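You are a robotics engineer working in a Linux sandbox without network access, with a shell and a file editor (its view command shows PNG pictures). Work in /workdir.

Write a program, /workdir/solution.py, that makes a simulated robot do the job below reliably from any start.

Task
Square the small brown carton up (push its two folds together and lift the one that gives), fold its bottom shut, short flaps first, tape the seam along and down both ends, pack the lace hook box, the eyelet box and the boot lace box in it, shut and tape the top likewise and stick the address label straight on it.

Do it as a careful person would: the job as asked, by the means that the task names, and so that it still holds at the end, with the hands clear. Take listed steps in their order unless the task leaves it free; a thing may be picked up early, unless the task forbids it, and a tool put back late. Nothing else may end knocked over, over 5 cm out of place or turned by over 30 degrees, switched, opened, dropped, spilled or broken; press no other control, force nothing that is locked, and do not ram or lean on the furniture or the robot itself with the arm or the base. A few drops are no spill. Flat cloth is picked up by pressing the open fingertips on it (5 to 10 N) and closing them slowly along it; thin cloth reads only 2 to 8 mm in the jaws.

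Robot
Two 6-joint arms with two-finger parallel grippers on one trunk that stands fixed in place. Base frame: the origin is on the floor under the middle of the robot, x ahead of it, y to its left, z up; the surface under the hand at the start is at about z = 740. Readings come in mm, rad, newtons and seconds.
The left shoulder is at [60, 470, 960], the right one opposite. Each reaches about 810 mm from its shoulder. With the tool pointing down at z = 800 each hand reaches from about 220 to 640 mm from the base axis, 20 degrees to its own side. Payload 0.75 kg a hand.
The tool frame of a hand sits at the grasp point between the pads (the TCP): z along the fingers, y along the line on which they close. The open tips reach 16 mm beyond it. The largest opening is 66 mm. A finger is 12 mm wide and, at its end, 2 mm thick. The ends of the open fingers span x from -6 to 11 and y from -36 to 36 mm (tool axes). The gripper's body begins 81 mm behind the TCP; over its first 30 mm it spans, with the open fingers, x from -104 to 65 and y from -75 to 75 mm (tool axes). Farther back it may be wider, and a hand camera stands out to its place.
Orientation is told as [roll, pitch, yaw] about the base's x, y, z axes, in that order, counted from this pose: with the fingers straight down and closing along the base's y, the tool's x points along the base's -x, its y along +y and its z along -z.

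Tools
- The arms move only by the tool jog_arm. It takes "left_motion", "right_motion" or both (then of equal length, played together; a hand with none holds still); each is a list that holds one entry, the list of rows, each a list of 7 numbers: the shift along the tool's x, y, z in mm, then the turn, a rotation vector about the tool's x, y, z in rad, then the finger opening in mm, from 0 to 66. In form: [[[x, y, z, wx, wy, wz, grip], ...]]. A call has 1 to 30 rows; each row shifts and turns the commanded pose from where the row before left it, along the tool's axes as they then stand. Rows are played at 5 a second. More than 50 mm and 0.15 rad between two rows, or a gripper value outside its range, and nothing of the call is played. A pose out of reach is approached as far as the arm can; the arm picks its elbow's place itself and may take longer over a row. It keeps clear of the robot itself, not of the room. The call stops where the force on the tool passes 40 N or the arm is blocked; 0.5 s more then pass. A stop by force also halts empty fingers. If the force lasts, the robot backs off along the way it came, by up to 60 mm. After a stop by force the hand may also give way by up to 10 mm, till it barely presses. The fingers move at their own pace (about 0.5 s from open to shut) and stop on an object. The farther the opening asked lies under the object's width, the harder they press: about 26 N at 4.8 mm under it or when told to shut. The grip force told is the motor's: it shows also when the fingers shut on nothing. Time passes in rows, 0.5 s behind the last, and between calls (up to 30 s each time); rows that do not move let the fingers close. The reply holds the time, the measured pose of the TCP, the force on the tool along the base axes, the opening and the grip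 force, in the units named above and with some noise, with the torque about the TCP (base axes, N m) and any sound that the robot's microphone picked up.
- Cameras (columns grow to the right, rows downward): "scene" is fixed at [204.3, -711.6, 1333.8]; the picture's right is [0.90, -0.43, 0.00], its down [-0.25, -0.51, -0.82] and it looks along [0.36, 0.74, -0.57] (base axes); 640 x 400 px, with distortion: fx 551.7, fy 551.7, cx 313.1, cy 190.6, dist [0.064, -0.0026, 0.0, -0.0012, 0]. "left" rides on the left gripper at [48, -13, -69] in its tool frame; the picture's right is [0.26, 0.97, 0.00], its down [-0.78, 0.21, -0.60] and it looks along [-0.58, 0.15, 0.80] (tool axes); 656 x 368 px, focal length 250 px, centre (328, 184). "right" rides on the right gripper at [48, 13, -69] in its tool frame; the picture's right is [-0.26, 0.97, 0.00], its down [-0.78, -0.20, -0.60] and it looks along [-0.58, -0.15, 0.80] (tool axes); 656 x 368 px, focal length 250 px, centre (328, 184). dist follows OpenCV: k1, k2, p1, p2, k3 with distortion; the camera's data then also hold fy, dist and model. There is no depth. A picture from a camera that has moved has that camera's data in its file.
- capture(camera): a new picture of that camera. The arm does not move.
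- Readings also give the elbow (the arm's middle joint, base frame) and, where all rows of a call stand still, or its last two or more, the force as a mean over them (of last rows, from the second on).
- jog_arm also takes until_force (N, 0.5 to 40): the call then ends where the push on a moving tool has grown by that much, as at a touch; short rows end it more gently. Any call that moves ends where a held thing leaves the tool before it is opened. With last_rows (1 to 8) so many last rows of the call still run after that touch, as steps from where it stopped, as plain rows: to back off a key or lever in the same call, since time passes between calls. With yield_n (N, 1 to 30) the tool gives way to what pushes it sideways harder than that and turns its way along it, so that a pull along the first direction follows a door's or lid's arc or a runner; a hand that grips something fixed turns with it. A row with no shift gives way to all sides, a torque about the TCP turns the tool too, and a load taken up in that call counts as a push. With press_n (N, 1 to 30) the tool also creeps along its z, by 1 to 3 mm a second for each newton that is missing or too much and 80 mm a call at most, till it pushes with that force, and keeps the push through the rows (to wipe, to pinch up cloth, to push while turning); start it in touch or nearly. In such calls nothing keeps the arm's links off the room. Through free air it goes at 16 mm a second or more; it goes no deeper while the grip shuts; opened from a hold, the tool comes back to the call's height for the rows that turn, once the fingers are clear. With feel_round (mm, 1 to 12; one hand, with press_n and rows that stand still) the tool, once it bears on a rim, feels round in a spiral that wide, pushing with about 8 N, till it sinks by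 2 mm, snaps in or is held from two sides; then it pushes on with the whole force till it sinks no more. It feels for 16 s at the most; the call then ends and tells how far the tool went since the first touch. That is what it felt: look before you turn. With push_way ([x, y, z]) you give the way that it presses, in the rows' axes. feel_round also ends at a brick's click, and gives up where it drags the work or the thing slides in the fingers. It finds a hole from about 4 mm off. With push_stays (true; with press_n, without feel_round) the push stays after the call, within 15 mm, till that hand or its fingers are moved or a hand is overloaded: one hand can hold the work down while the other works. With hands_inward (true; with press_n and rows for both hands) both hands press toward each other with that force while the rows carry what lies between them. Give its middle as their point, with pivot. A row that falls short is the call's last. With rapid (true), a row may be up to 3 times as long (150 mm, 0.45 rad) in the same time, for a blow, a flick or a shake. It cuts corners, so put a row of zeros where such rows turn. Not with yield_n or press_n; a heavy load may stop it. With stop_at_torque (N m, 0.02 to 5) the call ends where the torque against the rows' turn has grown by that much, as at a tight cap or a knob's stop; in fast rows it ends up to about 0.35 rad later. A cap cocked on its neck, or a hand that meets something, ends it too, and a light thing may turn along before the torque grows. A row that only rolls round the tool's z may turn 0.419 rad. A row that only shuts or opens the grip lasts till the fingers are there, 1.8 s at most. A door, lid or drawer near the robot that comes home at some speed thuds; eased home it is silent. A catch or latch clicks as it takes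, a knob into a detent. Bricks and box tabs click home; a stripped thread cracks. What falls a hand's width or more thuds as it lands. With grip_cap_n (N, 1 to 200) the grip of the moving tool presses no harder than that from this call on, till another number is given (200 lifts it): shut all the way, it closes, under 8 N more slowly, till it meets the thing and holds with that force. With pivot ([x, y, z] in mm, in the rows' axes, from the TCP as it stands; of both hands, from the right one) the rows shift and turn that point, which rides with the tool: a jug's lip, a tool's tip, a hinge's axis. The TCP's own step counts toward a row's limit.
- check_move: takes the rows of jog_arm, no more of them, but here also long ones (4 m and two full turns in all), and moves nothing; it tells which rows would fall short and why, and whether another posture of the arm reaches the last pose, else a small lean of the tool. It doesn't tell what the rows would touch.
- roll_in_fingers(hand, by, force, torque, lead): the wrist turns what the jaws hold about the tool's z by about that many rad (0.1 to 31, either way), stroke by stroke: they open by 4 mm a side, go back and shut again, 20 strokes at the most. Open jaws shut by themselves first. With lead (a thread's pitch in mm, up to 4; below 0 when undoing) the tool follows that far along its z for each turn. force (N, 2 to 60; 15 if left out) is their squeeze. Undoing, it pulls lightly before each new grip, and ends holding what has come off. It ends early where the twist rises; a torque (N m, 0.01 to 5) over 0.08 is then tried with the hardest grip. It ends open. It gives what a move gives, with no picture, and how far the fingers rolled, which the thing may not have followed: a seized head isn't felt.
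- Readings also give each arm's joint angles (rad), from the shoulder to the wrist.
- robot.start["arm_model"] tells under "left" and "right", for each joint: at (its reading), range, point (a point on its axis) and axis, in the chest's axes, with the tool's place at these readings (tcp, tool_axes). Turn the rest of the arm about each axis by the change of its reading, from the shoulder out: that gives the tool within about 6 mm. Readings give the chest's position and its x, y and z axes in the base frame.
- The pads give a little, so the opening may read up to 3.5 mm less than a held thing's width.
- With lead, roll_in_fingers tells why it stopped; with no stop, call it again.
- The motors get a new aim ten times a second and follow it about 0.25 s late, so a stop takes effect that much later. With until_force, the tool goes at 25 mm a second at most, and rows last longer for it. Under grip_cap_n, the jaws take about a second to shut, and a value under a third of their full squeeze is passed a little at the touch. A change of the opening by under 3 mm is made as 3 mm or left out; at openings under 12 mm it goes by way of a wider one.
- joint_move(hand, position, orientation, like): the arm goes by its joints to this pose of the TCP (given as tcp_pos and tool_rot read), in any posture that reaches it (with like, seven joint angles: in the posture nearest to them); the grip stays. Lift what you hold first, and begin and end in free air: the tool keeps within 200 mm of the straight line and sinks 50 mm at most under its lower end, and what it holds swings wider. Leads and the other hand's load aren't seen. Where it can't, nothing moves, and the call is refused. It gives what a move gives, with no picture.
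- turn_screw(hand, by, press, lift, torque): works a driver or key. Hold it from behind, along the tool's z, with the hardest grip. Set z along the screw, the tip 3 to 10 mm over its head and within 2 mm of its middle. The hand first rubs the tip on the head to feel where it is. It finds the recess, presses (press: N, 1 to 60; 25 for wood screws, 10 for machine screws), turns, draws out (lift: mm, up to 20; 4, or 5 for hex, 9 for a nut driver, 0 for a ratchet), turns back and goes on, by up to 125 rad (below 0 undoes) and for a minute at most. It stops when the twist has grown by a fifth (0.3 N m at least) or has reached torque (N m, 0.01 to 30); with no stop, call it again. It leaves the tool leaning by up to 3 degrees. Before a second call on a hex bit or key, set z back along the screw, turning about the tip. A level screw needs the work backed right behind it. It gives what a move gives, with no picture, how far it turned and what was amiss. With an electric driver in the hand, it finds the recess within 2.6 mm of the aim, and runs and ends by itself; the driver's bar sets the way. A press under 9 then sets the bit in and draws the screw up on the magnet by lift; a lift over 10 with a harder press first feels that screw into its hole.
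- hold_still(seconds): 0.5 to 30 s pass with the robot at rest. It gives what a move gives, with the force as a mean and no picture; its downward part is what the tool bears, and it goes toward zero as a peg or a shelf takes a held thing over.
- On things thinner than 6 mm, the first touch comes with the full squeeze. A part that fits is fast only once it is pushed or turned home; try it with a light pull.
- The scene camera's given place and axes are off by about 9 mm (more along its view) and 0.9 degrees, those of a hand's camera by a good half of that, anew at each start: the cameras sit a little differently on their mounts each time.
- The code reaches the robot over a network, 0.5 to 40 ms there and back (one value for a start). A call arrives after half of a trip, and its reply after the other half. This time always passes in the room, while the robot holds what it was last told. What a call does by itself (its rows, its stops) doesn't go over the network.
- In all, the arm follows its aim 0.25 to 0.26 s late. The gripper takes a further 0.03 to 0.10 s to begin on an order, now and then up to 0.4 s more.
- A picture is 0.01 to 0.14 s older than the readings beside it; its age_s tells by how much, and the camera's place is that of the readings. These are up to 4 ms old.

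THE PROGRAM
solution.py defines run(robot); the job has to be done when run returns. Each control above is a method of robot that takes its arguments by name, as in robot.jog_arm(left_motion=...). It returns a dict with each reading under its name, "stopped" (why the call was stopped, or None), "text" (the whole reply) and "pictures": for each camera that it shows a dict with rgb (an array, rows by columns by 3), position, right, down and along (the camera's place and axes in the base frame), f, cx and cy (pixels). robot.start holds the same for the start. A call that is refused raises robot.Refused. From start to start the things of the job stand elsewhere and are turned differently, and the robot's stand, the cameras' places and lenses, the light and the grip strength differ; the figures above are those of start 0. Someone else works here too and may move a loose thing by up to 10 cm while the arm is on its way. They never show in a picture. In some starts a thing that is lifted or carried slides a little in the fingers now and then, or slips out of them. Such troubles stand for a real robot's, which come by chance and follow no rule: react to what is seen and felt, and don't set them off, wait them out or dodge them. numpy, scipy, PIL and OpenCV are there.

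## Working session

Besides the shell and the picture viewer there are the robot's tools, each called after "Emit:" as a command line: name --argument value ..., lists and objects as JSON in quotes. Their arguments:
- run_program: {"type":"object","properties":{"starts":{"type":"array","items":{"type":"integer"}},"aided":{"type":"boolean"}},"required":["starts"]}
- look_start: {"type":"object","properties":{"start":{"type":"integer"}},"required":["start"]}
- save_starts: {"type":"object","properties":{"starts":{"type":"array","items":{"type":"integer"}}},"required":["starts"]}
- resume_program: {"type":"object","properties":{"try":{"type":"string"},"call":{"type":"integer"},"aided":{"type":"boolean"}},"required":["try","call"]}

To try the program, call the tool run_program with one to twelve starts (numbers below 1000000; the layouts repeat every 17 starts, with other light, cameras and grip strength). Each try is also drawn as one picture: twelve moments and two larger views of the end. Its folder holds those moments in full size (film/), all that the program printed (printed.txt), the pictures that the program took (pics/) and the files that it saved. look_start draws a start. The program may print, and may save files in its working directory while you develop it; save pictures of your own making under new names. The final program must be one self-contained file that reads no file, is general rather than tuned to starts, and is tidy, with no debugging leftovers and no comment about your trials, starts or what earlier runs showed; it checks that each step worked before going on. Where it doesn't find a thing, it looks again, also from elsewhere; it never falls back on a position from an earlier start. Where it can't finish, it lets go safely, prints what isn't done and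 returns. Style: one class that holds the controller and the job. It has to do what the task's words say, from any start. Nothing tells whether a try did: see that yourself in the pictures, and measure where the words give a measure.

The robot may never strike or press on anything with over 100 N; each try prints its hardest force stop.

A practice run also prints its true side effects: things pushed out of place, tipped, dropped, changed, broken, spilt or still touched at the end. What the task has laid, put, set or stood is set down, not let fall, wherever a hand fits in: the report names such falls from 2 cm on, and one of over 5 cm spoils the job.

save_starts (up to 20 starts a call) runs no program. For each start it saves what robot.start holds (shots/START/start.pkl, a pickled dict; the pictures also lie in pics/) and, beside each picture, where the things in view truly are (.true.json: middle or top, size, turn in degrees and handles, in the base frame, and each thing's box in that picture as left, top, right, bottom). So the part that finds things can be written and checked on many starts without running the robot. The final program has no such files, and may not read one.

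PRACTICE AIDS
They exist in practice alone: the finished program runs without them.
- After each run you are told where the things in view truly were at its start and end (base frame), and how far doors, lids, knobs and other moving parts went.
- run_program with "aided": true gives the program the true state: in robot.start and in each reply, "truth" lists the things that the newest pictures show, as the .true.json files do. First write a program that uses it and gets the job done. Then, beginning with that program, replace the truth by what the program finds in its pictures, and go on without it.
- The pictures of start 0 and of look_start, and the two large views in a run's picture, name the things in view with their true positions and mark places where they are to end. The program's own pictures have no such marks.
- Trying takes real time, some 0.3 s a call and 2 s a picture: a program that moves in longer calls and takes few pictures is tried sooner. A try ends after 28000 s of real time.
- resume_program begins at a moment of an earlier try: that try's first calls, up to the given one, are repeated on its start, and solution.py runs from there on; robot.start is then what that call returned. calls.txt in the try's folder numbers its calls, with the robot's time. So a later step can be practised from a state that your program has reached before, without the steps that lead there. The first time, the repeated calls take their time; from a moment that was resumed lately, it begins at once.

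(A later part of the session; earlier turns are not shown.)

```bash
cd /workdir; cat src/60_shut.py
```

```text
    # ---------------------------------------------------------------------------------------------------- flaps

    def by_carton(self, along, across, up=0):
        """A point by the standing carton: from the middle of its upper creases toward its far end, left and up."""
        carton = self.things['carton']
        x, y, yaw, corner = carton.at[:4]
        return np.r_[x, y, carton.rim + up] + along * level(yaw) + across * level(yaw + corner)

    def on_flap(self, flap, angle, radius, axes, aside=0, gap=0):
        """The pose with the fingertips on the outside of a flap (right, far, left, near) that is folded this far."""
        inward = level(self.things['carton'].at[2] + 90 + 90 * flap)
        crease = self.by_carton(*((0, -SHORT), (LONG, 0), (0, SHORT), (-LONG, 0))[flap], -CARD * (flap % 2))
        face = blend(-inward, Z, angle)
        gap += CARD + 5 * abs(axes[:, 0] @ face)
        return tip_at(crease + aside * np.cross(inward, Z) + radius * blend(Z, inward, angle) + gap * face, axes)

    def pushing(self, flap, angle, dips, roll, aside=0, gap=0):
        """The pose of a hand that folds a flap from behind; it dips more steeply as the flap goes down."""
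        axes = pointing(self.things['carton'].at[2] + 90 + 90 * flap, np.interp(angle, (0, 90), dips), roll)
        return self.on_flap(flap, angle, np.interp(angle, (0, 90), ((57, 52, 48, 52)[flap], 47)), axes, aside, gap)

    def face_flaps(self, pushers, opening):
        """Bring each hand behind its flap; gives for each its pose as a function of the flap's angle."""
        poses = {}
        for hand, (flap, aside, *choices) in pushers.items():
            first = min(self.things['carton'].at[4 + flap], 0)

            def way(dips, roll):
                behind = self.pushing(flap, first, dips, roll, aside, 30)
                return [shifted(behind, 40 * Z), behind] + [self.pushing(flap, a, dips, roll, aside) for a in (0, 50, 100)]

            dips, roll = self.prepare(hand, ((choice, way(*choice)) for choice in product(*choices)), ['carton'], opening)
            poses[hand] = partial(self.pushing, flap, dips=dips, roll=roll, aside=aside)
        self.move(**{hand: poses[hand](min(self.things['carton'].at[4 + pushers[hand][0]], 0), gap=12) for hand in poses})
        self.settle(*poses)
        return poses

    def fold_both(self, poses, left, right):
        """Fold two flaps at once, each from one angle to another; one that is right down is also pressed on."""
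        count = int(max(np.ptp(left), np.ptp(right)) / 5) + 2
        self.play(**{hand: [(*poses[hand](a), -np.interp(a, (98, 100), (0, 7)) * Z) for a in np.linspace(*span, count)]
                     for hand, span in (('left', left), ('right', right))})

    def start_short_flaps(self):
        """Fold both short flaps in at once, since one hand alone would only push the empty carton away."""
        poses = self.face_flaps(SHORT_PUSHERS, 40)
        self.fold_both(poses, (0, 95), (0, 95))
        self.wait(3)
        self.fold_both(poses, (95, 35), (95, 35))
        self.things['carton'].at[[5, 7]] = 50
        for hand in SIDE:
            self.withdraw(hand, 70)
            self.park(hand)
        self.inspect('carton', 'right', 'left')
        if min(self.things['carton'].at[[5, 7]]) < 20:
            raise RuntimeError('a short flap still stands')

    def fold_short_flap(self, flap, crease):
        """Fold a short flap in; to crease it, squeeze it toward its wall, so far that it springs back only to level."""
        carton = self.things['carton']

        def pose(side, lean, opening, inside, up):
            leaning = turn(-np.interp(up, (17, 53), (0, lean)) * level(carton.at[2] + 90))
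            point = self.by_carton((2 - flap) * (LONG - inside), 20 * side, up - CARD)
            leading = FINGERTIP + (2 - flap) * side * opening / 2 * Y
            return tip_at(point, leaning @ pointing(carton.at[2] + 90 * side, 83), leading)

        ways = ((stance, [pose(*stance, *station) for station in [(12, -34, 95), *FOLDING, STRADDLING]])
                for stance in product((1, -1), (0, 12)))
        stance = self.prepare('right', ways, ['carton'], 12)
        self.move(right=pose(*stance, *FOLDING[0]))
        self.settle('right')
        for station in FOLDING[1:] + [STRADDLING] * crease:
            self.arm['right'].grip = float(station[0])
            self.move(5, right=pose(*stance, *station))
        squeezed = False
        if crease and self.miss('right')[2] < 24:
            self.fingers('right', 19)
            squeezed = self.wait(15)['right_grasp_force'] > 0.7
            self.fingers('right', 66)
        self.nudge('right', 40 * Z, 6)
        self.nudge('right', 90 * Z)
        if crease and not squeezed:
            raise RuntimeError('the fingers missed the short flap')
        carton.at[4 + flap] = 90 if crease else 25

    def crease_short_flaps(self):
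        """A flap that still stands is stiff and takes the carton along, so it is first only bent."""
        standing = [flap for flap in (1, 3) if self.things['carton'].at[4 + flap] < 30]
        for flap, crease in [*product(standing, [False]), (1, True), (3, True)]:
            self.fold_short_flap(flap, crease)
            hands = SIDE if crease and flap == 3 else ['right']
            self.inspect('carton', *hands, slides=np.multiply((0, 20, 40), flap - 2))

    def holding(self, along, across, up, heading, force=0):
        """The pose of the open left fingertips on the shut long flaps."""
        axes = pointing(self.things['carton'].at[2] - 90 + heading, 35)
        return (*tip_at(self.by_carton(along, across, up), axes, FINGERTIP + 5 * X), -force * Z)

    def shut_long_flaps(self):
        """Fold the long flaps down, and leave the left hand on them with a fingertip on each."""
        carton = self.things['carton']
        poses = self.face_flaps(LONG_PUSHERS, 50)
        lead = 'left' if carton.at[6] > 30 > carton.at[4] else 'right'
        first = 35 if max(carton.at[[4, 6]]) < 30 else 10
        self.caught = min(carton.at[[4, 6]]) < 30
        self.fold_both(poses, (0, first), (0, first))
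        if max(np.linalg.norm(self.miss(hand)) for hand in SIDE) > 19:
            self.fold_both(poses, (first, -10), (first, -10))
            raise RuntimeError('a long flap catches on a short one')
        self.caught = False
        for leading, following in (((first, 70), (first, 20)), ((70, 100), (20, 15)), ((100, 100), (15, 98))):
            self.fold_both(poses, **{lead: leading, other(lead): following})
        self.arm['left'].grip = 66.0
        self.move(8, left=self.holding(-45, 14, 0, -22))
        self.move(5, left=self.holding(*ON_SEAM))
        self.move(5, 4, left=self.holding(*ON_SEAM, 20))
        carton.at[4:8] = 90
        self.withdraw('right', 100)
        views = [self.peek('right', self.by_carton(0, 0, -40), carton.at[2] + 45, 45, 330), self.snap('scene')]
        before = self.by_carton(0, 0)
        seen = self.recognise('carton', views, carton.at)
        carton.at[4:8] = 90
        if not seen or self.miss('left')[2] > 14 or abs((self.by_carton(0, 0) - before) @ level(carton.at[2] + 90)) > 28:
            raise RuntimeError('the long flaps are not held shut')

    # --------------------------------------------------------------------------------------------------- taping

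    def place_of(self, name):
        at = self.things[name].at
        return np.r_[at[:2], at[3]], yawed(at[2])

    def take_up(self, hand, name, grip, weight=0):
        """Note that the hand now holds a thing; grip is the tool's pose in the thing's axes."""
        arm = self.arm[hand]
        arm.held, arm.grasp = (name, self.things.pop(name)), grip
        thing = arm.held[1]
        points = (dots((thing.bulk or thing.shape)(np.zeros(4))) - grip[0]) @ grip[1]
        points = points[np.linalg.norm(points, axis=1) > 30]
        arm.spheres = np.c_[points, np.full(len(points), 3)][::len(points) // 150 + 1]
        arm.loads = [((GUN_ROLL - grip[0]) @ grip[1], weight * Z)]

    def put_down(self, hand):
        """Note that the hand holds its thing no longer; gives the thing."""
        arm = self.arm[hand]
        (name, thing), arm.held = arm.held, None
        arm.spheres, arm.loads, arm.tip = np.zeros((0, 4)), [], FINGERTIP
        self.things[name] = thing
        return thing

    @staticmethod
    def tipping_gun(at):
        """The poses in which the hand rolls the gun from its side to upright, just above the place where it lies."""
        point, axes = absolute((np.r_[at[:2], at[3]], yawed(at[2])), GUN_GRASP)
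        body, poses = (np.vstack(GUN_BODY) - GUN_GRIP) @ GUN_GRASP[1], []
        for angle in range(0, 91, 5):
            rolled = axes @ yawed(angle)
            poses.append((np.r_[point[:2], TABLE + 27 + 0.35 * angle - (body @ rolled[2]).min()], rolled))
        return poses

    def gun_way(self, back):
        """How the right hand comes down on the lying gun, goes on till its body pushes the handle's end, and lifts it."""
        place, offsets = self.place_of('tape gun'), ([-back, 0, 75], [-8, 0, 12], [-4, 0, 0], [18, 0, 0])
        lifting = [shifted(pose, 10 * place[1][:, 0]) for pose in self.tipping_gun(self.things['tape gun'].at)]
        return [absolute(place, (GUN_GRIP + off, pointing(0, 35))) for off in offsets] + lifting

    def look_for_gun(self):
        """See where the gun lies. One that has slipped may stand upright; it is then pushed over onto its side."""
        gun = self.things['tape gun']
        if self.gun_home is not None:
            views = self.overview('right', 25 * (self.retries > 1)) + self.views_of('tape gun', ['right'], 70, 330)
            poses = [Record(**{**vars(gun), 'shape': fallen_gun, 'spread': (12, 12, 8, 12), 'at': np.r_[0, 0, 0, roll]})
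                     for roll in (0, 65, 90)]
            at, support = max((self.measure(views, pose, self.scan(views, pose)) for pose in poses), key=lambda fit: fit[1])
            if support > 0.45:
                gun.at = np.r_[at[:3], gun.at[3]]
                if at[3] > 30:
                    self.topple_gun()
        self.inspect('tape gun', 'right', dip=70, distance=330)

    def topple_gun(self):
        """Sweep the shut fingers through the upper part of the standing gun's roll, just higher than a lying gun."""
        gun, place = self.things['tape gun'], self.place_of('tape gun')

        def way(*stance):
            stations = (-75, 110), (-75, 43), (55, 43), (45, 130)
            return [absolute(place, tip_at(np.r_[GUN_ROLL[0], at], pointing(*stance))) for at in stations]

        ways = ((stance, way(*stance)) for stance in product((90, 45, 0, 135), (70, 85, 55)))
        for station in way(*self.prepare('right', ways, ['tape gun'], 0))[1:]:
            self.move(8, right=station)
        gun.at[:2] += 55 * place[1][:2, 1]

    def fetch_gun(self):
        """Take the gun so that the handle's end comes to bear under the gripper's body when it is lifted."""
        arm = self.arm['right']
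        _, near, astride, pushed, lifted, *tipping = self.reach_for('right', 'tape gun', self.gun_way, [(24,), (14,), (6,)], 54)
        self.move(right=near)
        self.settle('right')
        self.move(5, right=astride)
        self.move(5, right=pushed)
        ahead = self.place_of('tape gun')[1][:, 0]
        self.nudge('right', (self.miss('right') @ ahead - 7.5) * ahead, 3)
        self.settle('right', within=1)
        if not 16 < self.fingers('right', 0) < 28:
            raise RuntimeError("the fingers missed the gun's handle")
        if self.gun_home is None:
            self.gun_home = self.things['tape gun'].at
        self.take_up('right', 'tape gun', GUN_GRASP, GUN_WEIGHT)
        arm.tip, self.aside = (GUN_ROLLER - GUN_GRIP) @ arm.grasp[1], np.clip(self.aside / 2, -9, 9) - 2
        self.move(8, right=lifted)
        self.play(right=tipping)

    def rolling(self, along, up, pitch, load=0, press=0):
        """The pose that has the gun's roller at this place on the seam's line, with the gun's nose down by pitch.

        Load 1 is a firm push toward the far end, press a force downward; the hand turns against the twist that
        they give the gun in the fingers.
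        """
        yaw, leaning = self.things['carton'].at[2], UPRIGHT @ turn(GUN_LEAN * Y)
        lever = turn(pitch * Y) @ leaning @ (GUN_ROLLER - GUN_GRIP)
        twist = GUN_TWIST * (load + press / GUN_PUSH * lever[0] / lever[2])
        axes = yawed(yaw) @ turn((pitch - twist) * Y) @ leaning @ GUN_GRASP[1]
        roller = self.by_carton(along, self.aside, CARD + up)
        return roller - yawed(yaw) @ lever, axes, GUN_PUSH * load * level(yaw) - press * Z

    def far_way(self, pitch, up):
        """The gun's way from behind the carton up its far wall and onto the top."""
        stations = (WALL + 28, 10, 64), (WALL + 12, up, pitch), (WALL, -9, pitch - 6, -1), (WALL + 4, 26, pitch - 6)
        return [self.rolling(*station)[:2] for station in stations]

    def near_way(self, pitch):
        """The gun's way along the top, down the near wall and away."""
        stations = ((82, 12, 63), (-88, 12, pitch + 3), (-WALL - 8, 16, pitch), (-WALL - 8, -20, pitch),
                    (-WALL, -52, pitch, 1), (-WALL - 12, -45, 48), (-WALL - 12, 45, 48))
        return [self.rolling(*station)[:2] for station in stations]

    def roll_to(self, along, up, pitch, *push, step=6):
        """Take the roller to a station; if the arm cannot reach that, then with the gun tipped a little more or less."""
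        for change in (0, 2, -2, 4, -4, 6):
            with suppress(Unreachable):
                return self.move(step, 3, right=self.rolling(along, up, pitch + change, *push))
        raise Unreachable('the gun cannot be brought to its place')

    def press_on(self, lifted, pressed, least, most):
        """Roll to the station pressed(load), ever more firmly, till tape is heard to pay out; gives that load, or 0.

        The gun may have shifted in the fingers, so the roller is also lifted and set down to either side of its aim.
        """
        rips, middle = self.heard.count('rip'), self.aside
        for load, aside in dict.fromkeys((min(max(load, least), most), aside) for load, aside in PRESSINGS):
            before = self.aside
            try:
                if before != middle + aside:
                    self.roll_to(*lifted)
                    if self.heard.count('rip') == rips:
                        self.aside = middle + aside
                        self.roll_to(*lifted)
                    if lifted[0] != pressed(load)[0]:
                        self.roll_to(lifted[0], *pressed(load)[1:])
                self.roll_to(*pressed(load))
            except Unreachable:
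                self.aside = before
            if self.heard.count('rip') > rips:
                self.aside += 6 * np.sign(self.aside - middle)
                return load
        self.aside = middle
        return 0

    @staticmethod
    def on_wall(end, up, pitch, load=0):
        """A station on the far (1) or near (-1) wall; a firm push makes the gun sink, so it then starts higher."""
        return end * WALL, max(up, np.interp(load * end, (0.6, 1.1), (-55, -34))), pitch, -end * load

    def roll_on_top(self, along, pitch):
        """Roll to this place on the top; a new try begins farther back, since a long loose stretch of tape tears."""
        self.press_on((min(along + 36, 84), 20, pitch), lambda load: (along, 12, pitch, 0, 12 * load), 0.9, 1.1)

    def roll_on_wall(self, end, up, pitch, least):
        """Roll to this height on a wall; gives the load under which the tape stuck."""
        load = self.press_on(self.on_wall(end, up, pitch), partial(self.on_wall, end, up, pitch), least, 1.5)
        if not load:
            raise RuntimeError('the tape did not stick')
        return load

    def touch_wall(self, end, up, pitch):
        """Stick the tape to a wall; gives a load under which it goes on sticking."""
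        load = np.interp(self.roll_on_wall(end, up, pitch, 0.45), (0.75, 1.5), (0.9, 1.5))
        with suppress(Unreachable):
            self.roll_to(*self.on_wall(end, up, pitch, load))
        return load

    def start_tape(self):
        """Roll the tape up the far wall and onto the top."""
        carton = self.things['carton']
        ways = ((far, self.far_way(*far) + self.near_way(near)) for far in FAR_STARTS for near in NEAR_PITCHES)
        pitch, up = self.prepare('right', ways, ['carton', 'left'], enough=8)
        self.move(12, right=self.rolling(WALL + 12, up, pitch))
        self.settle('right')
        self.heard = ''
        load = self.touch_wall(1, up, pitch)
        self.aside += 6
        self.roll_on_wall(1, -9, pitch - 6, load)
        along = level(carton.at[2])
        carton.at[:2] += along[:2] * np.clip(self.miss('right') @ along, -15, 0)
        for up in (-9, 26):
            self.roll_to(WALL + 4, up, pitch - 6, step=8)
        self.roll_to(84, 26, pitch - 6, step=8)
        self.roll_on_top(84, pitch - 6)
        if self.miss('right')[2] < -13:
            raise RuntimeError('the roller did not get onto the top')

    def round_near_edge(self, pitch):
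        """Take the roller over the top's near edge; it stays high if the carton has been drawn along."""
        carton = self.things['carton']
        for _ in range(3):
            self.roll_to(-WALL - 8, 14, pitch)
            free = min(self.miss('right')[2], 9)
            self.roll_to(-WALL - 8, -6, pitch)
            if self.miss('right')[2] < max(9, free + 5):
                return self.roll_to(-WALL - 6, -20, pitch)
            self.roll_to(-WALL - 8, 12, pitch)
            carton.at[:2] -= 12 * level(carton.at[2])[:2]
        raise RuntimeError('the roller did not get past the edge')

    def finish_tape(self):
        """With the left hand moved aside, roll the tape along the seam and down the near wall, and cut it there."""
        for station in ((-54, 2, 14, -25), (-45, 65, 20, -18), (0, 55, 20, 0)):
            self.move(12, left=self.holding(*station))
        self.move(6, left=self.holding(*BY_SEAM, 13))
        ways = ((pitch, self.near_way(pitch)) for pitch in NEAR_PITCHES)
        pitch = self.choose('right', ways, ['carton', 'left'], enough=6).choice or NEAR_PITCHES[-1]
        drift = 2.3 if self.things['carton'].shape is upturned_carton else 0.5
        for along in (40, -3, -45, -88):
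            self.aside -= drift  # the flaps slope toward the hand that holds them down, most on the empty carton
            self.roll_on_top(along, np.interp(along, (-88, -20, 82), (pitch + 3, 52, 63)))
        self.roll_to(-92, 16, pitch + 1)
        self.move(6, 3, left=self.holding(*BY_SEAM, 20))
        self.round_near_edge(pitch)
        load = self.touch_wall(-1, -22, pitch)
        self.torn = 'snap' in self.heard
        load = self.roll_on_wall(-1, -52, pitch, load)
        for tipped in (50, 58, 66):
            if self.heard.rfind('rip') > self.heard.rfind('snap'):
                self.roll_to(-WALL, -52, tipped, load, step=5)
        for up in (-45, 45):
            self.roll_to(-WALL - 12, up, 48, step=12)
        self.move(6, left=self.holding(0, 55, 12, 0))
        self.withdraw('left')

    def return_gun(self):
        """Lay the gun down where it was first taken from, or a little ahead if that is tight by the robot's base.

        It is rolled onto its side only just above the table, since it swings down then if it has slid in the fingers.
        """
        at = self.gun_home + [np.clip(468 - self.gun_home[0], 0, 22), 0, 0, 0]
        rest = absolute((np.r_[at[:2], at[3]], yawed(at[2])), GUN_GRASP)
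        way = self.tipping_gun(at)[::-1]
        self.travel('right', self.choose('right', [(None, way)], ['table']).start)
        self.play(right=way)
        self.set_down('right', rest, 24)
        self.put_down('right').at, self.gun_home = at, None
        self.fingers('right', 54)
        self.move(10, right=shifted(rest, yawed(at[2]) @ [-8, 0, 12]))
        self.move(right=shifted(rest, yawed(at[2]) @ [-10, 0, 85]))

    def taped(self):
        """Whether the flaps are shut and tape shows along the seam and down the ends, wherever a camera faces them."""
        views = self.inspect('carton', 'right', 'left', dip=35)
        yaw = self.things['carton'].at[2]
        stations = [(along, CARD, Z) for along in range(-90, 91, 45)]
        stations += [(end * (LONG + CARD), -down, end * level(yaw)) for end in (1, -1) for down in (10, 28)]
        for along, up, normal in stations:
            points, contrasts = np.array([self.by_carton(along, across, up) for across in (-8, 8, -52, -44, 44, 52)]), []
            for view in views:
                lens = self.lens(view)
                pixels = self.project(view, lens, points).T[::-1]
                if unit(lens[0] - points[0]) @ normal > 0.4 and map_coordinates(view.bright, pixels, order=1).min() > 35:
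                    amber = map_coordinates(cv2.blur(view.chroma[..., 0] - view.chroma[..., 1], (3, 3)), pixels, order=1)
                    contrasts.append(amber[:2].min() - np.median(amber[2:]))
            if max(contrasts, default=1) < 0.15:
                return False
        return not self.flaps_open()

    def flaps_open(self):
        return min(self.things['carton'].at[[4, 6]]) < 66

    def shut_and_tape(self):
        """Shut the flaps on top and tape them, as far as that is still to do."""
        if self.flaps_open() or self.torn or not self.taped():
            self.look_for_gun()
            if self.caught:
                self.crease_short_flaps()
                self.caught = False
            self.put_back()
            self.shut_long_flaps()
            self.fetch_gun()
            self.start_tape()
            self.finish_tape()
            self.return_gun()
            self.park('left')
            if self.torn or not self.taped():
                raise RuntimeError('the tape does not run along the seam and down both ends in one piece')
        elif self.gun_home is not None and self.retries < 4:
            self.look_for_gun()
            self.fetch_gun()
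            self.return_gun()

    # ---------------------------------------------------------------------------------------------- turning over

    def clamping(self, hand, spot, roll, part, lift, gap=0, force=0):
        """The pose of a hand on its long wall, when this part of the carton's half turn to the spot is done."""
        at = self.things['carton'].at
        yaw = at[2] + (spot[2] - at[2]) * part - 12 * np.sin(np.pi * part)
        inward = level(yaw + 90 * SIDE[hand])
        turned = turn(180 * part * level(yaw - 90))
        low = (brick((-LONG - CARD, 0, -FLAP - 36), (LONG + CARD, 0, 68.5)) @ (turned @ yawed(yaw)).T)[:, 2].min()
        middle = np.r_[at[:2] + (spot[:2] - at[:2]) * part, TABLE - low + lift]
        wall, dip = middle - inward * (SHORT + CARD + gap), 10 - 0.22 * lift
        if hand == 'left':
            return (*tip_at(wall, pointing(yaw - 90, dip, roll), FINGERTIP - 5 * X), force * inward)
        up = turn(roll * inward) @ turned[:, 2]
        axes = frame(blend(inward, -up, dip * (1 - 2 * part)), up)
        return (*tip_at(wall - inward * 5 * abs(axes[:, 0] @ inward), axes), force * inward)

    def turning_ways(self, spot, part=1):
        """For each hand, its opening and the ways in which it could do this part of the half turn."""
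        def way(hand, roll):
            pose = partial(self.clamping, hand, spot, roll)
            turning = [pose(t, 22) for t in np.linspace(0, part, int(8 * part) + 1)]
            return [shifted(pose(0, 0, 25), 60 * Z), pose(0, 0, 25), *turning] + [pose(1, 0, 20)] * (part == 1)

        return [(hand, opening, [(roll, way(hand, roll)) for roll in rolls])
                for hand, opening, rolls in (('right', 56, CLAMP_ROLLS), ('left', 0, [0]))]

    def turn_over(self):
        """Clamp the carton between both hands and turn it end over end; the shut left fingers are its pivot."""
        if self.things['carton'].shape is upturned_carton:
            spot = self.free_spot((*self.things['carton'].at[:2], TURNED_YAW), upright_carton, self.turning_ways)
            pose = {hand: partial(self.clamping, hand, spot, self.prepare(hand, ways, ['carton'], opening))
                    for hand, opening, ways in self.turning_ways(spot)}

            def both(*where):
                return {hand: pose[hand](*where) for hand in SIDE}

            self.move(**both(0, 0, 25))
            self.settle(*SIDE)
            self.move(8, **both(0, 0, 1))
            self.move(8, 4, **both(0, 0, 0, 18))
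            self.move(5, **both(0, 22, 0, 18))
            self.play(**{hand: [pose[hand](t, 22, 0, 18) for t in np.linspace(0, 1, 46)] for hand in SIDE})
            lowering, clear = [(both(1, lift, 0, 18), both(1, lift)) for lift in (12, 7, 3, -1)], both(1, 0, 20)
            self.stands(upright_carton, spot, TABLE + CARD + 2 * HIGH - 1)
            for clamped, loose in lowering:
                self.move(4, **clamped)
                if max(self.miss(hand)[2] for hand in SIDE) > 9:
                    break
            self.move(4, 3, **loose)
            self.move(10, **clear)
            for hand in SIDE:
                self.nudge(hand, 130 * Z)
        self.inspect('carton', 'right', 'left')
```

```bash
cd /workdir; cat src/80_job.py src/90_run.py; tail -40 runs/103_start244/printed.txt | cut -c1-250; tail -60 runs/103_start244/calls.txt | cut -c1-200
```

```text
    # -------------------------------------------------------------------------------------------------- the job

    def steps(self):
        return [('finding the things', self.survey),
                ('making room', self.push_board),
                ('squaring the carton up', self.square_up),
                ('standing the carton on its top flaps', self.stand_up),
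                ('folding the short bottom flaps', self.start_short_flaps),
                ('creasing the short bottom flaps', self.crease_short_flaps),
                ('placing the carton for taping', partial(self.shift_carton, BOTTOM_SPOT)),
                ('shutting and taping the bottom', self.shut_and_tape),
                ('turning the carton over', self.turn_over),
                ('placing the carton for packing', partial(self.shift_carton, TOP_SPOT)),
                *((f'packing the {name}', partial(self.pack, name)) for name in GOODS),
                ('folding the short top flaps', self.crease_short_flaps),
                ('shutting and taping the top', self.shut_and_tape),
                ('sticking the label on', self.stick_label)]

    def let_go(self, hand):
        """Put back what the hand holds, or else open it where it is, and take it out of the way."""
        arm = self.arm[hand]
        if arm.held and self.width(hand) < 12:
            self.put_down(hand)
        if not arm.held and self.width(hand) > 1:
            self.fingers(hand, min(66, self.width(hand) + 12))
        with suppress(RuntimeError):
            self.withdraw(hand)
        if arm.held:
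            name, thing = arm.held
            self.return_gun() if name == 'tape gun' else self.lay_down(hand, thing.at)
        self.park(hand)

    def recover(self):
        """After a step has failed: free both hands, see how the carton now stands, and put it right."""
        for hand in ('right', 'left') * 2:
            with suppress(Exception):
                self.let_go(hand)
        if 'carton' in self.things:
            with suppress(Exception):
                self.inspect('carton', 'right', 'left')
        if self.spot is not None and not (self.label_hold or self.arm['right'].held or self.arm['left'].held):
            with suppress(Exception):
                self.put_back()
                carton = self.things['carton']
                if np.linalg.norm(carton.at[:2] - self.spot[:2]) > 40 and carton.at[4] < 45:
                    self.shift_carton(self.spot)

    def attempt(self, title, step):
        for self.retries in range(5):
            try:
                step()
                return True
            except Exception as trouble:
                print(f'Trouble in {title}: {trouble}.')
                self.recover()
        return False

    def work(self):
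        steps = self.steps()
        while steps and self.attempt(*steps[0]):
            steps.pop(0)
        print('Not done: ' + '; '.join(title for title, _ in steps) + '.' if steps else 'The carton is packed and labelled.')


def run(robot):
    CartonPacker(robot).work()
Trouble in squaring the carton up: the move fell short.
Trouble in squaring the carton up: the move fell short.
Trouble in squaring the carton up: the move fell short.
Trouble in squaring the carton up: the move fell short.
Trouble in squaring the carton up: the move fell short.
Not done: squaring the carton up; standing the carton on its top flaps; folding the short bottom flaps; creasing the short bottom flaps; placing the carton for taping; shutting and taping the bottom; turning the carton over; placing the carton for pa
170 361.4 s jog_arm
171 361.4 s capture
172 368.3 s jog_arm
173 369.0 s jog_arm
174 369.0 s capture
175 372.1 s jog_arm
176 372.1 s capture
177 372.1 s capture
178 373.6 s jog_arm
179 374.3 s jog_arm
180 375.1 s jog_arm
181 375.8 s jog_arm
182 376.9 s jog_arm
183 379.2 s jog_arm
184 380.9 s jog_arm
185 383.6 s jog_arm
186 385.3 s jog_arm
187 386.1 s joint_move
188 392.4 s jog_arm
189 395.4 s jog_arm
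190 397.2 s jog_arm
191 399.1 s jog_arm
192 400.8 s jog_arm
193 402.8 s jog_arm
194 405.1 s jog_arm
195 405.1 s capture
196 407.4 s jog_arm
197 411.6 s jog_arm
198 411.6 s capture
199 415.7 s jog_arm
200 415.7 s capture
201 422.6 s jog_arm
202 423.2 s jog_arm
203 423.2 s capture
204 426.3 s jog_arm
205 426.3 s capture
206 426.3 s capture
207 427.8 s jog_arm
208 428.5 s jog_arm
209 429.2 s jog_arm
210 429.9 s jog_arm
211 431.0 s jog_arm
212 433.6 s jog_arm
213 435.3 s jog_arm
214 438.0 s jog_arm
215 439.7 s jog_arm
216 440.4 s joint_move
217 446.8 s jog_arm
218 449.7 s jog_arm
219 451.4 s jog_arm
220 453.3 s jog_arm
221 455.1 s jog_arm
222 457.0 s jog_arm
223 459.3 s jog_arm
224 459.3 s capture
225 461.6 s jog_arm
226 465.7 s jog_arm
227 465.7 s capture
228 469.9 s jog_arm
229 469.9 s capture
```

```bash
cd /workdir; cat src/20_motion.py
```

```text
class Slipped(RuntimeError):
    """What the fingers held has left them."""


class Unreachable(RuntimeError):
    """The arm could not make a move."""


class CartonPacker:
    """The controller of both arms, the cameras, and the job."""

    def __init__(self, robot):
        self.robot, self.reply, self.heard = robot, robot.start, ''
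        self.random = np.random.default_rng(0)
        self.things, self.mat_colour, self.nominal, self.edge = {}, {}, {}, 0
        self.retries, self.gun_home, self.aside, self.caught, self.torn = 0, None, 0, False, False
        self.spot, self.label_hold, self.label_laid = None, None, False
        self.mount = {camera: np.zeros(6) for camera in ('scene', *SIDE)}
        self.arm = {hand: Record(offset=np.zeros(6), grip=66.0, tip=FINGERTIP, held=None, loads=[],
                                 spheres=np.zeros((0, 4))) for hand in SIDE}
        for hand in SIDE:
            self.resync(hand)

    # ------------------------------------------------------------------------------------------------ readings

    def call(self, control, **arguments):
        self.reply = getattr(self.robot, control)(**arguments)
        self.heard += ' '.join(line for line in self.reply['text'].split('\n') if 'heard' in line)
        return self.reply

    def read_pose(self, hand):
        axes = Rotation.from_euler('xyz', self.reply[hand + '_tool_rot']).as_matrix() @ DOWN
        return np.array(self.reply[hand + '_tcp_pos']), axes

    def read_joints(self, hand, pose=None):
        """The joint readings, sharpened by the tool's pose, which is told more finely."""
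        q = np.delete(self.reply[hand + '_joint angles'], 2)
        (p, axes), (read_p, read_axes) = forward(hand, q), pose or self.read_pose(hand)
        weight = 1 / np.repeat([0.15, 0.0005], 3)
        error = np.r_[read_p - p, rotvec(read_axes @ axes.T)] * weight
        system = np.vstack([jacobian(hand, q) * weight[:, None], np.eye(6) / 0.002])
        return q + np.linalg.lstsq(system, np.r_[error, np.zeros(6)], rcond=None)[0]

    def joints(self, hand):
        return self.read_joints(hand) + self.arm[hand].offset

    def pose(self, hand):
        """Where the tool truly is."""
        return forward(hand, self.joints(hand))

    def aim(self, hand):
        """Where the tool is meant to be."""
        return forward(hand, self.arm[hand].goal)

    def miss(self, hand):
        """The way from where the fingertips are meant to be to where they are."""
        (p, axes), (aim, aim_axes) = self.pose(hand), self.aim(hand)
        return p - aim + (axes - aim_axes) @ self.arm[hand].tip

    def width(self, hand):
        return self.reply[hand + '_width']

    # -------------------------------------------------------------------------------------------------- motion

    def resync(self, hand):
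        """Go on from where the arm is, as the robot does after a stop; the commanded pose is then only guessed."""
        arm = self.arm[hand]
        arm.sense, arm.bias, arm.push = np.zeros(6), np.zeros(6), np.zeros(3)
        arm.goal, arm.adrift = self.joints(hand), True
        arm.command = forward(hand, self.order(hand, arm.goal))

    def order(self, hand, q):
        """Take q as the arm's goal, and give the joint angles to command for it."""
        arm = self.arm[hand]
        arm.sense, arm.goal = np.clip(arm.sense + (q - arm.goal) / 0.004, -1, 1), q
        command = q - arm.offset + arm.bias + give(hand, q, arm.sense, [(arm.tip, arm.push)] + arm.loads)
        return np.clip(command, JOINT_LOW + 0.004, JOINT_HIGH - 0.004)

    def anchor(self, hand):
        """In free air: learn the commanded pose anew, by an absolute move or else from where the arm rests."""
        arm = self.arm[hand]
        command = self.order(hand, arm.goal)
        if abs(arm.goal[4]) > 0.2 and self.room(hand, arm.goal[None], self.obstacles())[0] > 15:
            p, axes = forward(hand, command)
            with suppress(self.robot.Refused):
                self.call('joint_move', hand=hand, position=p.tolist(), like=np.insert(command, 2, 0).tolist(),
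                          orientation=Rotation.from_matrix(axes @ DOWN).as_euler('xyz').tolist())
                arm.command, arm.adrift = (p, axes), False
                return self.heed([hand])
        arm.command = forward(hand, command + self.joints(hand) - arm.goal)

    def heed(self, hands):
        """Break off if the last move of these hands did not run to its end."""
        stopped, text = self.reply['stopped'], self.reply['text']
        if stopped or 'out of reach' in text:
            for hand in SIDE if 'measured one' in text else hands:
                self.resync(hand)
            if not stopped:
                raise Unreachable('the move fell short')
            raise (Slipped if 'left the tool' in stopped else RuntimeError)(f'the move was stopped ({stopped})')

    def follow(self, paths, pushes=None):
        """Play equally long joint paths, with the force that each tool is to exert at each step."""
        rows = {hand: [] for hand in paths}
        for i in range(len(next(iter(paths.values())))):
            ends = {}
            for hand, path in paths.items():
                if pushes:
                    self.arm[hand].push = pushes[hand][i]
                ends[hand] = forward(hand, self.order(hand, path[i]))
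            count = max(len(between(self.arm[hand].command, end, 48, 8.3)) for hand, end in ends.items())
            for hand, end in ends.items():
                arm = self.arm[hand]
                for p, axes in divide(arm.command, end, count):
                    back = arm.command[1].T
                    rows[hand].append(np.r_[back @ (p - arm.command[0]), rotvec(back @ axes), arm.grip].tolist())
                    arm.command = p, axes
        for first in range(0, len(rows[hand]), 30):
            self.call('jog_arm', **{hand + '_motion': [rows[hand][first:first + 30]] for hand in rows})
            self.heed(rows)

    def play(self, **poses):
        """Pass through equally long lists of poses."""
        paths = {}
        for hand, way in poses.items():
            now = self.arm[hand].goal
            paths[hand] = path = inverse(hand, way, np.sign(now[4]))
            if not (self.reserve(hand, path).min() > 0 and np.abs(np.diff([now, *path], axis=0)).max() < 0.9):
                raise Unreachable(f'the {hand} arm cannot reach its place')
        self.follow(paths, {hand: [pose[2] if len(pose) > 2 else np.zeros(3) for pose in way]
                            for hand, way in poses.items()})

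    def move(self, step=25, rows=1, **targets):
        """Go straight to the poses, by at most this step a row, and change the push evenly on the way."""
        count = max(rows, *(len(between(self.aim(hand), pose, step)) for hand, pose in targets.items()))
        ways = {}
        for hand, pose in targets.items():
            pushes = np.linspace(self.arm[hand].push, pose[2] if len(pose) > 2 else np.zeros(3), count + 1)[1:]
            ways[hand] = [(*at, push) for at, push in zip(divide(self.aim(hand), pose, count), pushes)]
        self.play(**ways)

    def nudge(self, hand, by, step=25):
        self.move(step, **{hand: shifted(self.aim(hand), by)})

    def settle(self, *hands, within=1.5):
        """In free air: trim the command till the joints are at their goal."""
        for _ in range(3):
            errors = {hand: self.arm[hand].goal - self.joints(hand) for hand in hands}
            off = [hand for hand in hands if np.linalg.norm(self.miss(hand)) > within or np.abs(errors[hand]).max() > 0.012]
            if not off:
                return
            for hand in off:
                arm, error = self.arm[hand], errors[hand]
                large = np.abs(error) > within / 1000
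                arm.bias = np.clip(arm.bias + 0.8 * error * large, -0.05, 0.05)
                arm.sense = np.where(large, arm.sense + 0.7 * (np.sign(error) - arm.sense), arm.sense)
            self.follow({hand: [self.arm[hand].goal] for hand in off})

    def set_down(self, hand, rest, above=20):
        """From this far above a pose, lower the hand till its load stands, or a little below the pose."""
        self.move(15, **{hand: shifted(rest, above * Z)})
        self.settle(hand)
        for height in range(above - 8, -6, -4):
            self.move(4, **{hand: shifted(rest, height * Z)})
            if self.miss(hand)[2] > 5:
                return self.move(4, **{hand: shifted(rest, (height + 3) * Z)})

    def fingers(self, hand, opening):
        """Open or shut the fingers, and give the width at which they end."""
        self.arm[hand].grip = float(opening)
        with suppress(Slipped):
            self.follow({hand: [self.arm[hand].goal] * 7})
        return self.width(hand)

    def wait(self, seconds):
        return self.call('hold_still', seconds=seconds)

    # ------------------------------------------------------------------------------------------------ planning

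    def spheres(self, hand, path, opening):
        """Middles and radii of spheres that cover the arm (the first ten), its hand and its load along a path."""
        links = chain(hand, path)
        finger = FINGER_SPHERES + [0, opening / 2, 0, 0]
        local = np.vstack([finger, finger * [1, -1, 1, 1], HAND_SPHERES, self.arm[hand].spheres])
        upper = [shoulder(hand) + (links.elbow - shoulder(hand)) * t for t in (0, 0.33, 0.66, 1)]
        fore = [links.elbow + (links.wrist - links.elbow) * t for t in (0.2, 0.4, 0.55, 0.7, 0.85, 1)]
        carried = links.tcp[:, None] + local[:, :3] @ links.axes.transpose(0, 2, 1)
        return np.concatenate([np.stack(upper + fore, 1), carried], 1), np.r_[62, [42] * 3, [35] * 6, local[:, 3]]

    def obstacles(self, ignore=()):
        """Upright boxes (middles, half sizes, axes) round the room's fixtures and the parts of all known things."""
        boxes = [(middle, half, np.eye(3)) for middle, half in ROOM['table' in ignore:]]
        for name, thing in self.things.items():
            if name not in ignore:
                axes = yawed(thing.at[2])
                for part in (thing.bulk or thing.shape)(thing.at):
                    low, high = (part @ axes).min(0), (part @ axes).max(0)
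                    boxes.append((axes @ (low + high) / 2, (high - low) / 2, axes))
        arms = {hand: self.spheres(hand, arm.goal[None], arm.grip) for hand, arm in self.arm.items()
                if hand not in ignore}
        return Record(boxes=[np.array(column) for column in zip(*boxes)], arms=arms)

    def reserve(self, hand, path):
        """At each step of a path, by how much the joint that is nearest to a limit could still turn."""
        readings = path - self.arm[hand].offset
        return np.minimum(readings - JOINT_LOW, JOINT_HIGH - readings).min(1)

    def clearances(self, hand, path, obstacles, opening=None):
        """For each step of a joint path, the clearance from each obstacle and from each limit of the arm."""
        points, radii = self.spheres(hand, path, self.arm[hand].grip if opening is None else opening)
        rooms = [(gaps(points[:, 2:], obstacles.boxes) - radii[2:]).min(2)]

        def apart(a, a_radii, b, b_radii):
            return (np.linalg.norm(a[:, :, None] - b[:, None], axis=3) - a_radii[:, None] - b_radii).min((1, 2))

        rooms += [apart(points, radii, *arm) for name, arm in obstacles.arms.items() if name != hand]
        rooms.append(apart(points[:, 10:], radii[10:], points[:, :7], radii[:7]))
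        rooms.append(300 * self.reserve(hand, path) - 8)
        stretch = np.linalg.norm(points[:, 9] - shoulder(hand), axis=1)
        outward = UPPER_ARM * np.sin(path[:, 1] + ELBOW_OFFSET) + FOREARM * np.sin(path[:, 1] + path[:, 2])
        rooms += [stretch - 125, 2 * (602 - stretch), (outward - 25) / 2]
        return np.nan_to_num(np.column_stack(rooms), nan=-1000)

    def room(self, hand, path, obstacles, opening=None):
        return self.clearances(hand, path, obstacles, opening).min(1)

    def leeway(self, parts, *ignore, fixtures=True):
        """How far the parts keep from all things but those named, the room's fixtures and the table's edge."""
        points, boxes = dots(parts), self.obstacles((*ignore, *SIDE)).boxes
        room = gaps(points, [column[1 if fixtures else len(ROOM):] for column in boxes]).min()
        return min(room, points[:, 0].min() - 185, points[:, 0].mean() - self.edge - 45) if fixtures else room

    @contextmanager
    def supposing(self, name, at):
        """Plan as if a thing were at another place."""
        thing = self.things[name]
        before, thing.at = thing.at, at
        try:
            yield
        finally:
            thing.at = before

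    def choose(self, hand, options, ignore=(), opening=None, enough=12):
        """Of (choice, poses) in order of liking, the first that has room all along, else the roomiest.

        Gives the choice, the joint angles for its first pose, and its least room.
        """
        obstacles, best = self.obstacles(ignore), Record(room=-np.inf, choice=None)
        for choice, poses in options:
            way = poses[:1] + [pose for a, b in zip(poses, poses[1:]) for pose in between(a, b)]
            paths = [inverse(hand, way, bend) for bend in (1, -1)]
            for path in sorted(paths, key=lambda path: np.abs(path[:, [3, 5]]).max(0).sum()):
                if self.reserve(hand, path).min() > 0:
                    room = min(self.room(hand, path, obstacles, opening).min(), 200 * np.abs(path[:, 4]).min() - 25)
                    if room > best.room + 2:
                        best = Record(choice=choice, start=path[0], end=path[-1], room=room)
                    if best.room >= enough:
                        return best
        return best

    def least_room(self):
        """The spheres and boxes are ample, so a step that has failed may cut into them more each time."""
        return -4 - 7 * min(self.retries, 3)

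    def prepare(self, hand, options, ignore=(), opening=None, enough=12):
        """Choose among the options and go to the first pose of the chosen one."""
        best = self.choose(hand, options, ignore, opening, enough)
        if best.room < self.least_room():
            raise RuntimeError(f'there is no room for the {hand} hand')
        self.travel(hand, best.start, opening)
        return best.choice

    def route(self, hand, goal, opening, direct=True):
        """A joint path to the goal that keeps clear of everything: straight, or by via points found from both ends.

        A load stays over the table and is tipped little more than at the ends. The demands ease as the search goes on.
        """
        arm, obstacles, margin = self.arm[hand], self.obstacles(), 36
        ends = np.array([arm.goal, goal])
        at_ends = self.clearances(hand, ends, obstacles, opening)
        is_thing = np.isin(np.arange(at_ends.shape[1]), range(len(ROOM), len(obstacles.boxes[0])))

        def carried_well(path):
            links, slack = chain(hand, np.vstack([ends, path])), 0.36 - 0.015 * min(margin, 18)
            tilts, ahead = links.axes[:, 2] @ arm.grasp[1][2], links.tcp[:, 0]
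            return (0.75 * tilts[:2].min() - slack < tilts.min() and tilts.max() < tilts[:2].max() + 3 * slack
                    and (margin < 20 or ahead.min() > min(self.edge + 130, ahead[:2].min() - 8)))

        def free(a, b):
            path = joint_line(a, b)
            if arm.held and not carried_well(path) or np.abs(np.diff(np.r_[a[3], path[:, 3]])) @ (np.abs(path[:, 4]) < 0.2) > 0.1:
                return False
            wanted = np.where(is_thing, margin, min(margin, 18))
            growth = row_count(path[:, None], ends)[..., None] * np.maximum(1, wanted / 6 - 2)
            return (self.clearances(hand, path, obstacles, opening) >= np.minimum(wanted, (at_ends - 1 + growth).min(1))).all()

        def length(vias):
            return sum(row_count(a, b) + 10 * (a[4] * b[4] < 0) for a, b in zip(vias, vias[1:]))

        def extended(tree, via):
            nearest = sorted(tree, key=lambda vias: length(vias) + 1.5 * length([vias[-1], via]))[:3]
            return next(([*vias, via] for vias in nearest if free(vias[-1], via)), None)

        trees, found = [[[end]] for end in ends], [ends] if direct and free(*ends) else []
        for attempt in range(0 if found else 1000):
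            margin = np.interp(attempt, (0, 160, 1000), (36, 18, 5.5))
            via = self.via_point(hand, ends, min(1.0, 0.3 + attempt / 150))
            if abs(via[4]) > 0.3 and free(via, via):
                head, tail = grown = [extended(tree, via) for tree in trees]
                for tree, vias in zip(trees, grown):
                    tree += [vias] if vias else []
                found += [head + tail[-2::-1]] if head and tail else []
            if found and attempt > 70:
                break
        if not found:
            raise RuntimeError(f'there is no free way for the {hand} arm')
        vias = min(found, key=length)
        return np.vstack([joint_line(a, b) for a, b in zip(vias, vias[1:])])

    def via_point(self, hand, ends, scale):
        """Random joint angles above one end of a route, or off its middle."""
        if self.random.random() < 0.5:
            q = ends[self.random.integers(2)]
            lift = (Z + self.random.normal(0, 0.4, 3)) * self.random.uniform(0, 260) * scale
            via = inverse(hand, [shifted(forward(hand, q), lift)], np.sign(q[4]))[0]
            return np.r_[via[:3], q[3:]] if abs(via[4]) < 0.3 or np.abs(via - q)[3:].max() > 0.7 else via
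        middle = ends[0] + (ends[1] - ends[0]) * self.random.random(6)
        return middle + scale * self.random.normal([0, -0.4, 0, 0, 0, 0], [0.3, 0.4, 0.4, 0.8, 0.8, 0.8])

    def travel(self, hand, goal, opening=None):
        """Go to these joint angles round all that is in the way, and set the fingers meanwhile."""
        arm = self.arm[hand]
        for attempt in range(4):
            path = self.route(hand, goal, max(arm.grip, opening or 0), attempt == 0)
            arm.bias, arm.push = np.zeros(6), np.zeros(3)
            with suppress(Unreachable):
                if arm.adrift:
                    self.anchor(hand)
                arm.grip = arm.grip if opening is None else float(opening)
                self.follow({hand: np.vstack([path, goal])})
                if np.abs(self.joints(hand) - goal).max() < 0.2:
                    if arm.adrift:
                        self.anchor(hand)
                        self.follow({hand: [goal]})
                    return
            self.resync(hand)
        raise RuntimeError(f'the {hand} arm did not get to its place')

    def withdraw(self, hand, distance=110):
        """Draw the hand away from what it is at, by the roomiest straight way."""
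        pose, obstacles, bend = self.aim(hand), self.obstacles(), np.sign(self.arm[hand].goal[4])
        ways = [divide(pose, shifted(pose, distance * unit(up * Z - back * pose[1][:, 2])), 6)
                for up, back in ((1, 0), (1, 1), (0, 1))]
        rooms = [np.minimum(self.room(hand, inverse(hand, way, bend), obstacles), 20).sum() for way in ways]
        self.play(**{hand: ways[np.argmax(rooms)]})

    def park(self, hand):
        """Take a hand out of the way, high up on its own side and out of the scene camera's line of sight."""
        spots = np.array([[waist, lean, elbow, 0, 1.2, 0] for waist in (0, -0.4, -0.8)
                          for lean, elbow in ((-0.45, 1.9), (-1.0, 2.4))])
        sight = np.linspace(self.nominal['scene'][0], (400, -150, 820), 20)
        off_sight = np.linalg.norm(self.spheres(hand, spots, 66)[0][:, 3:, None] - sight, axis=3).min((1, 2))
        merit = np.minimum(off_sight, 170) + 10 * np.minimum(self.room(hand, spots, self.obstacles()), 30)
        self.travel(hand, spots[merit.argmax()])
```

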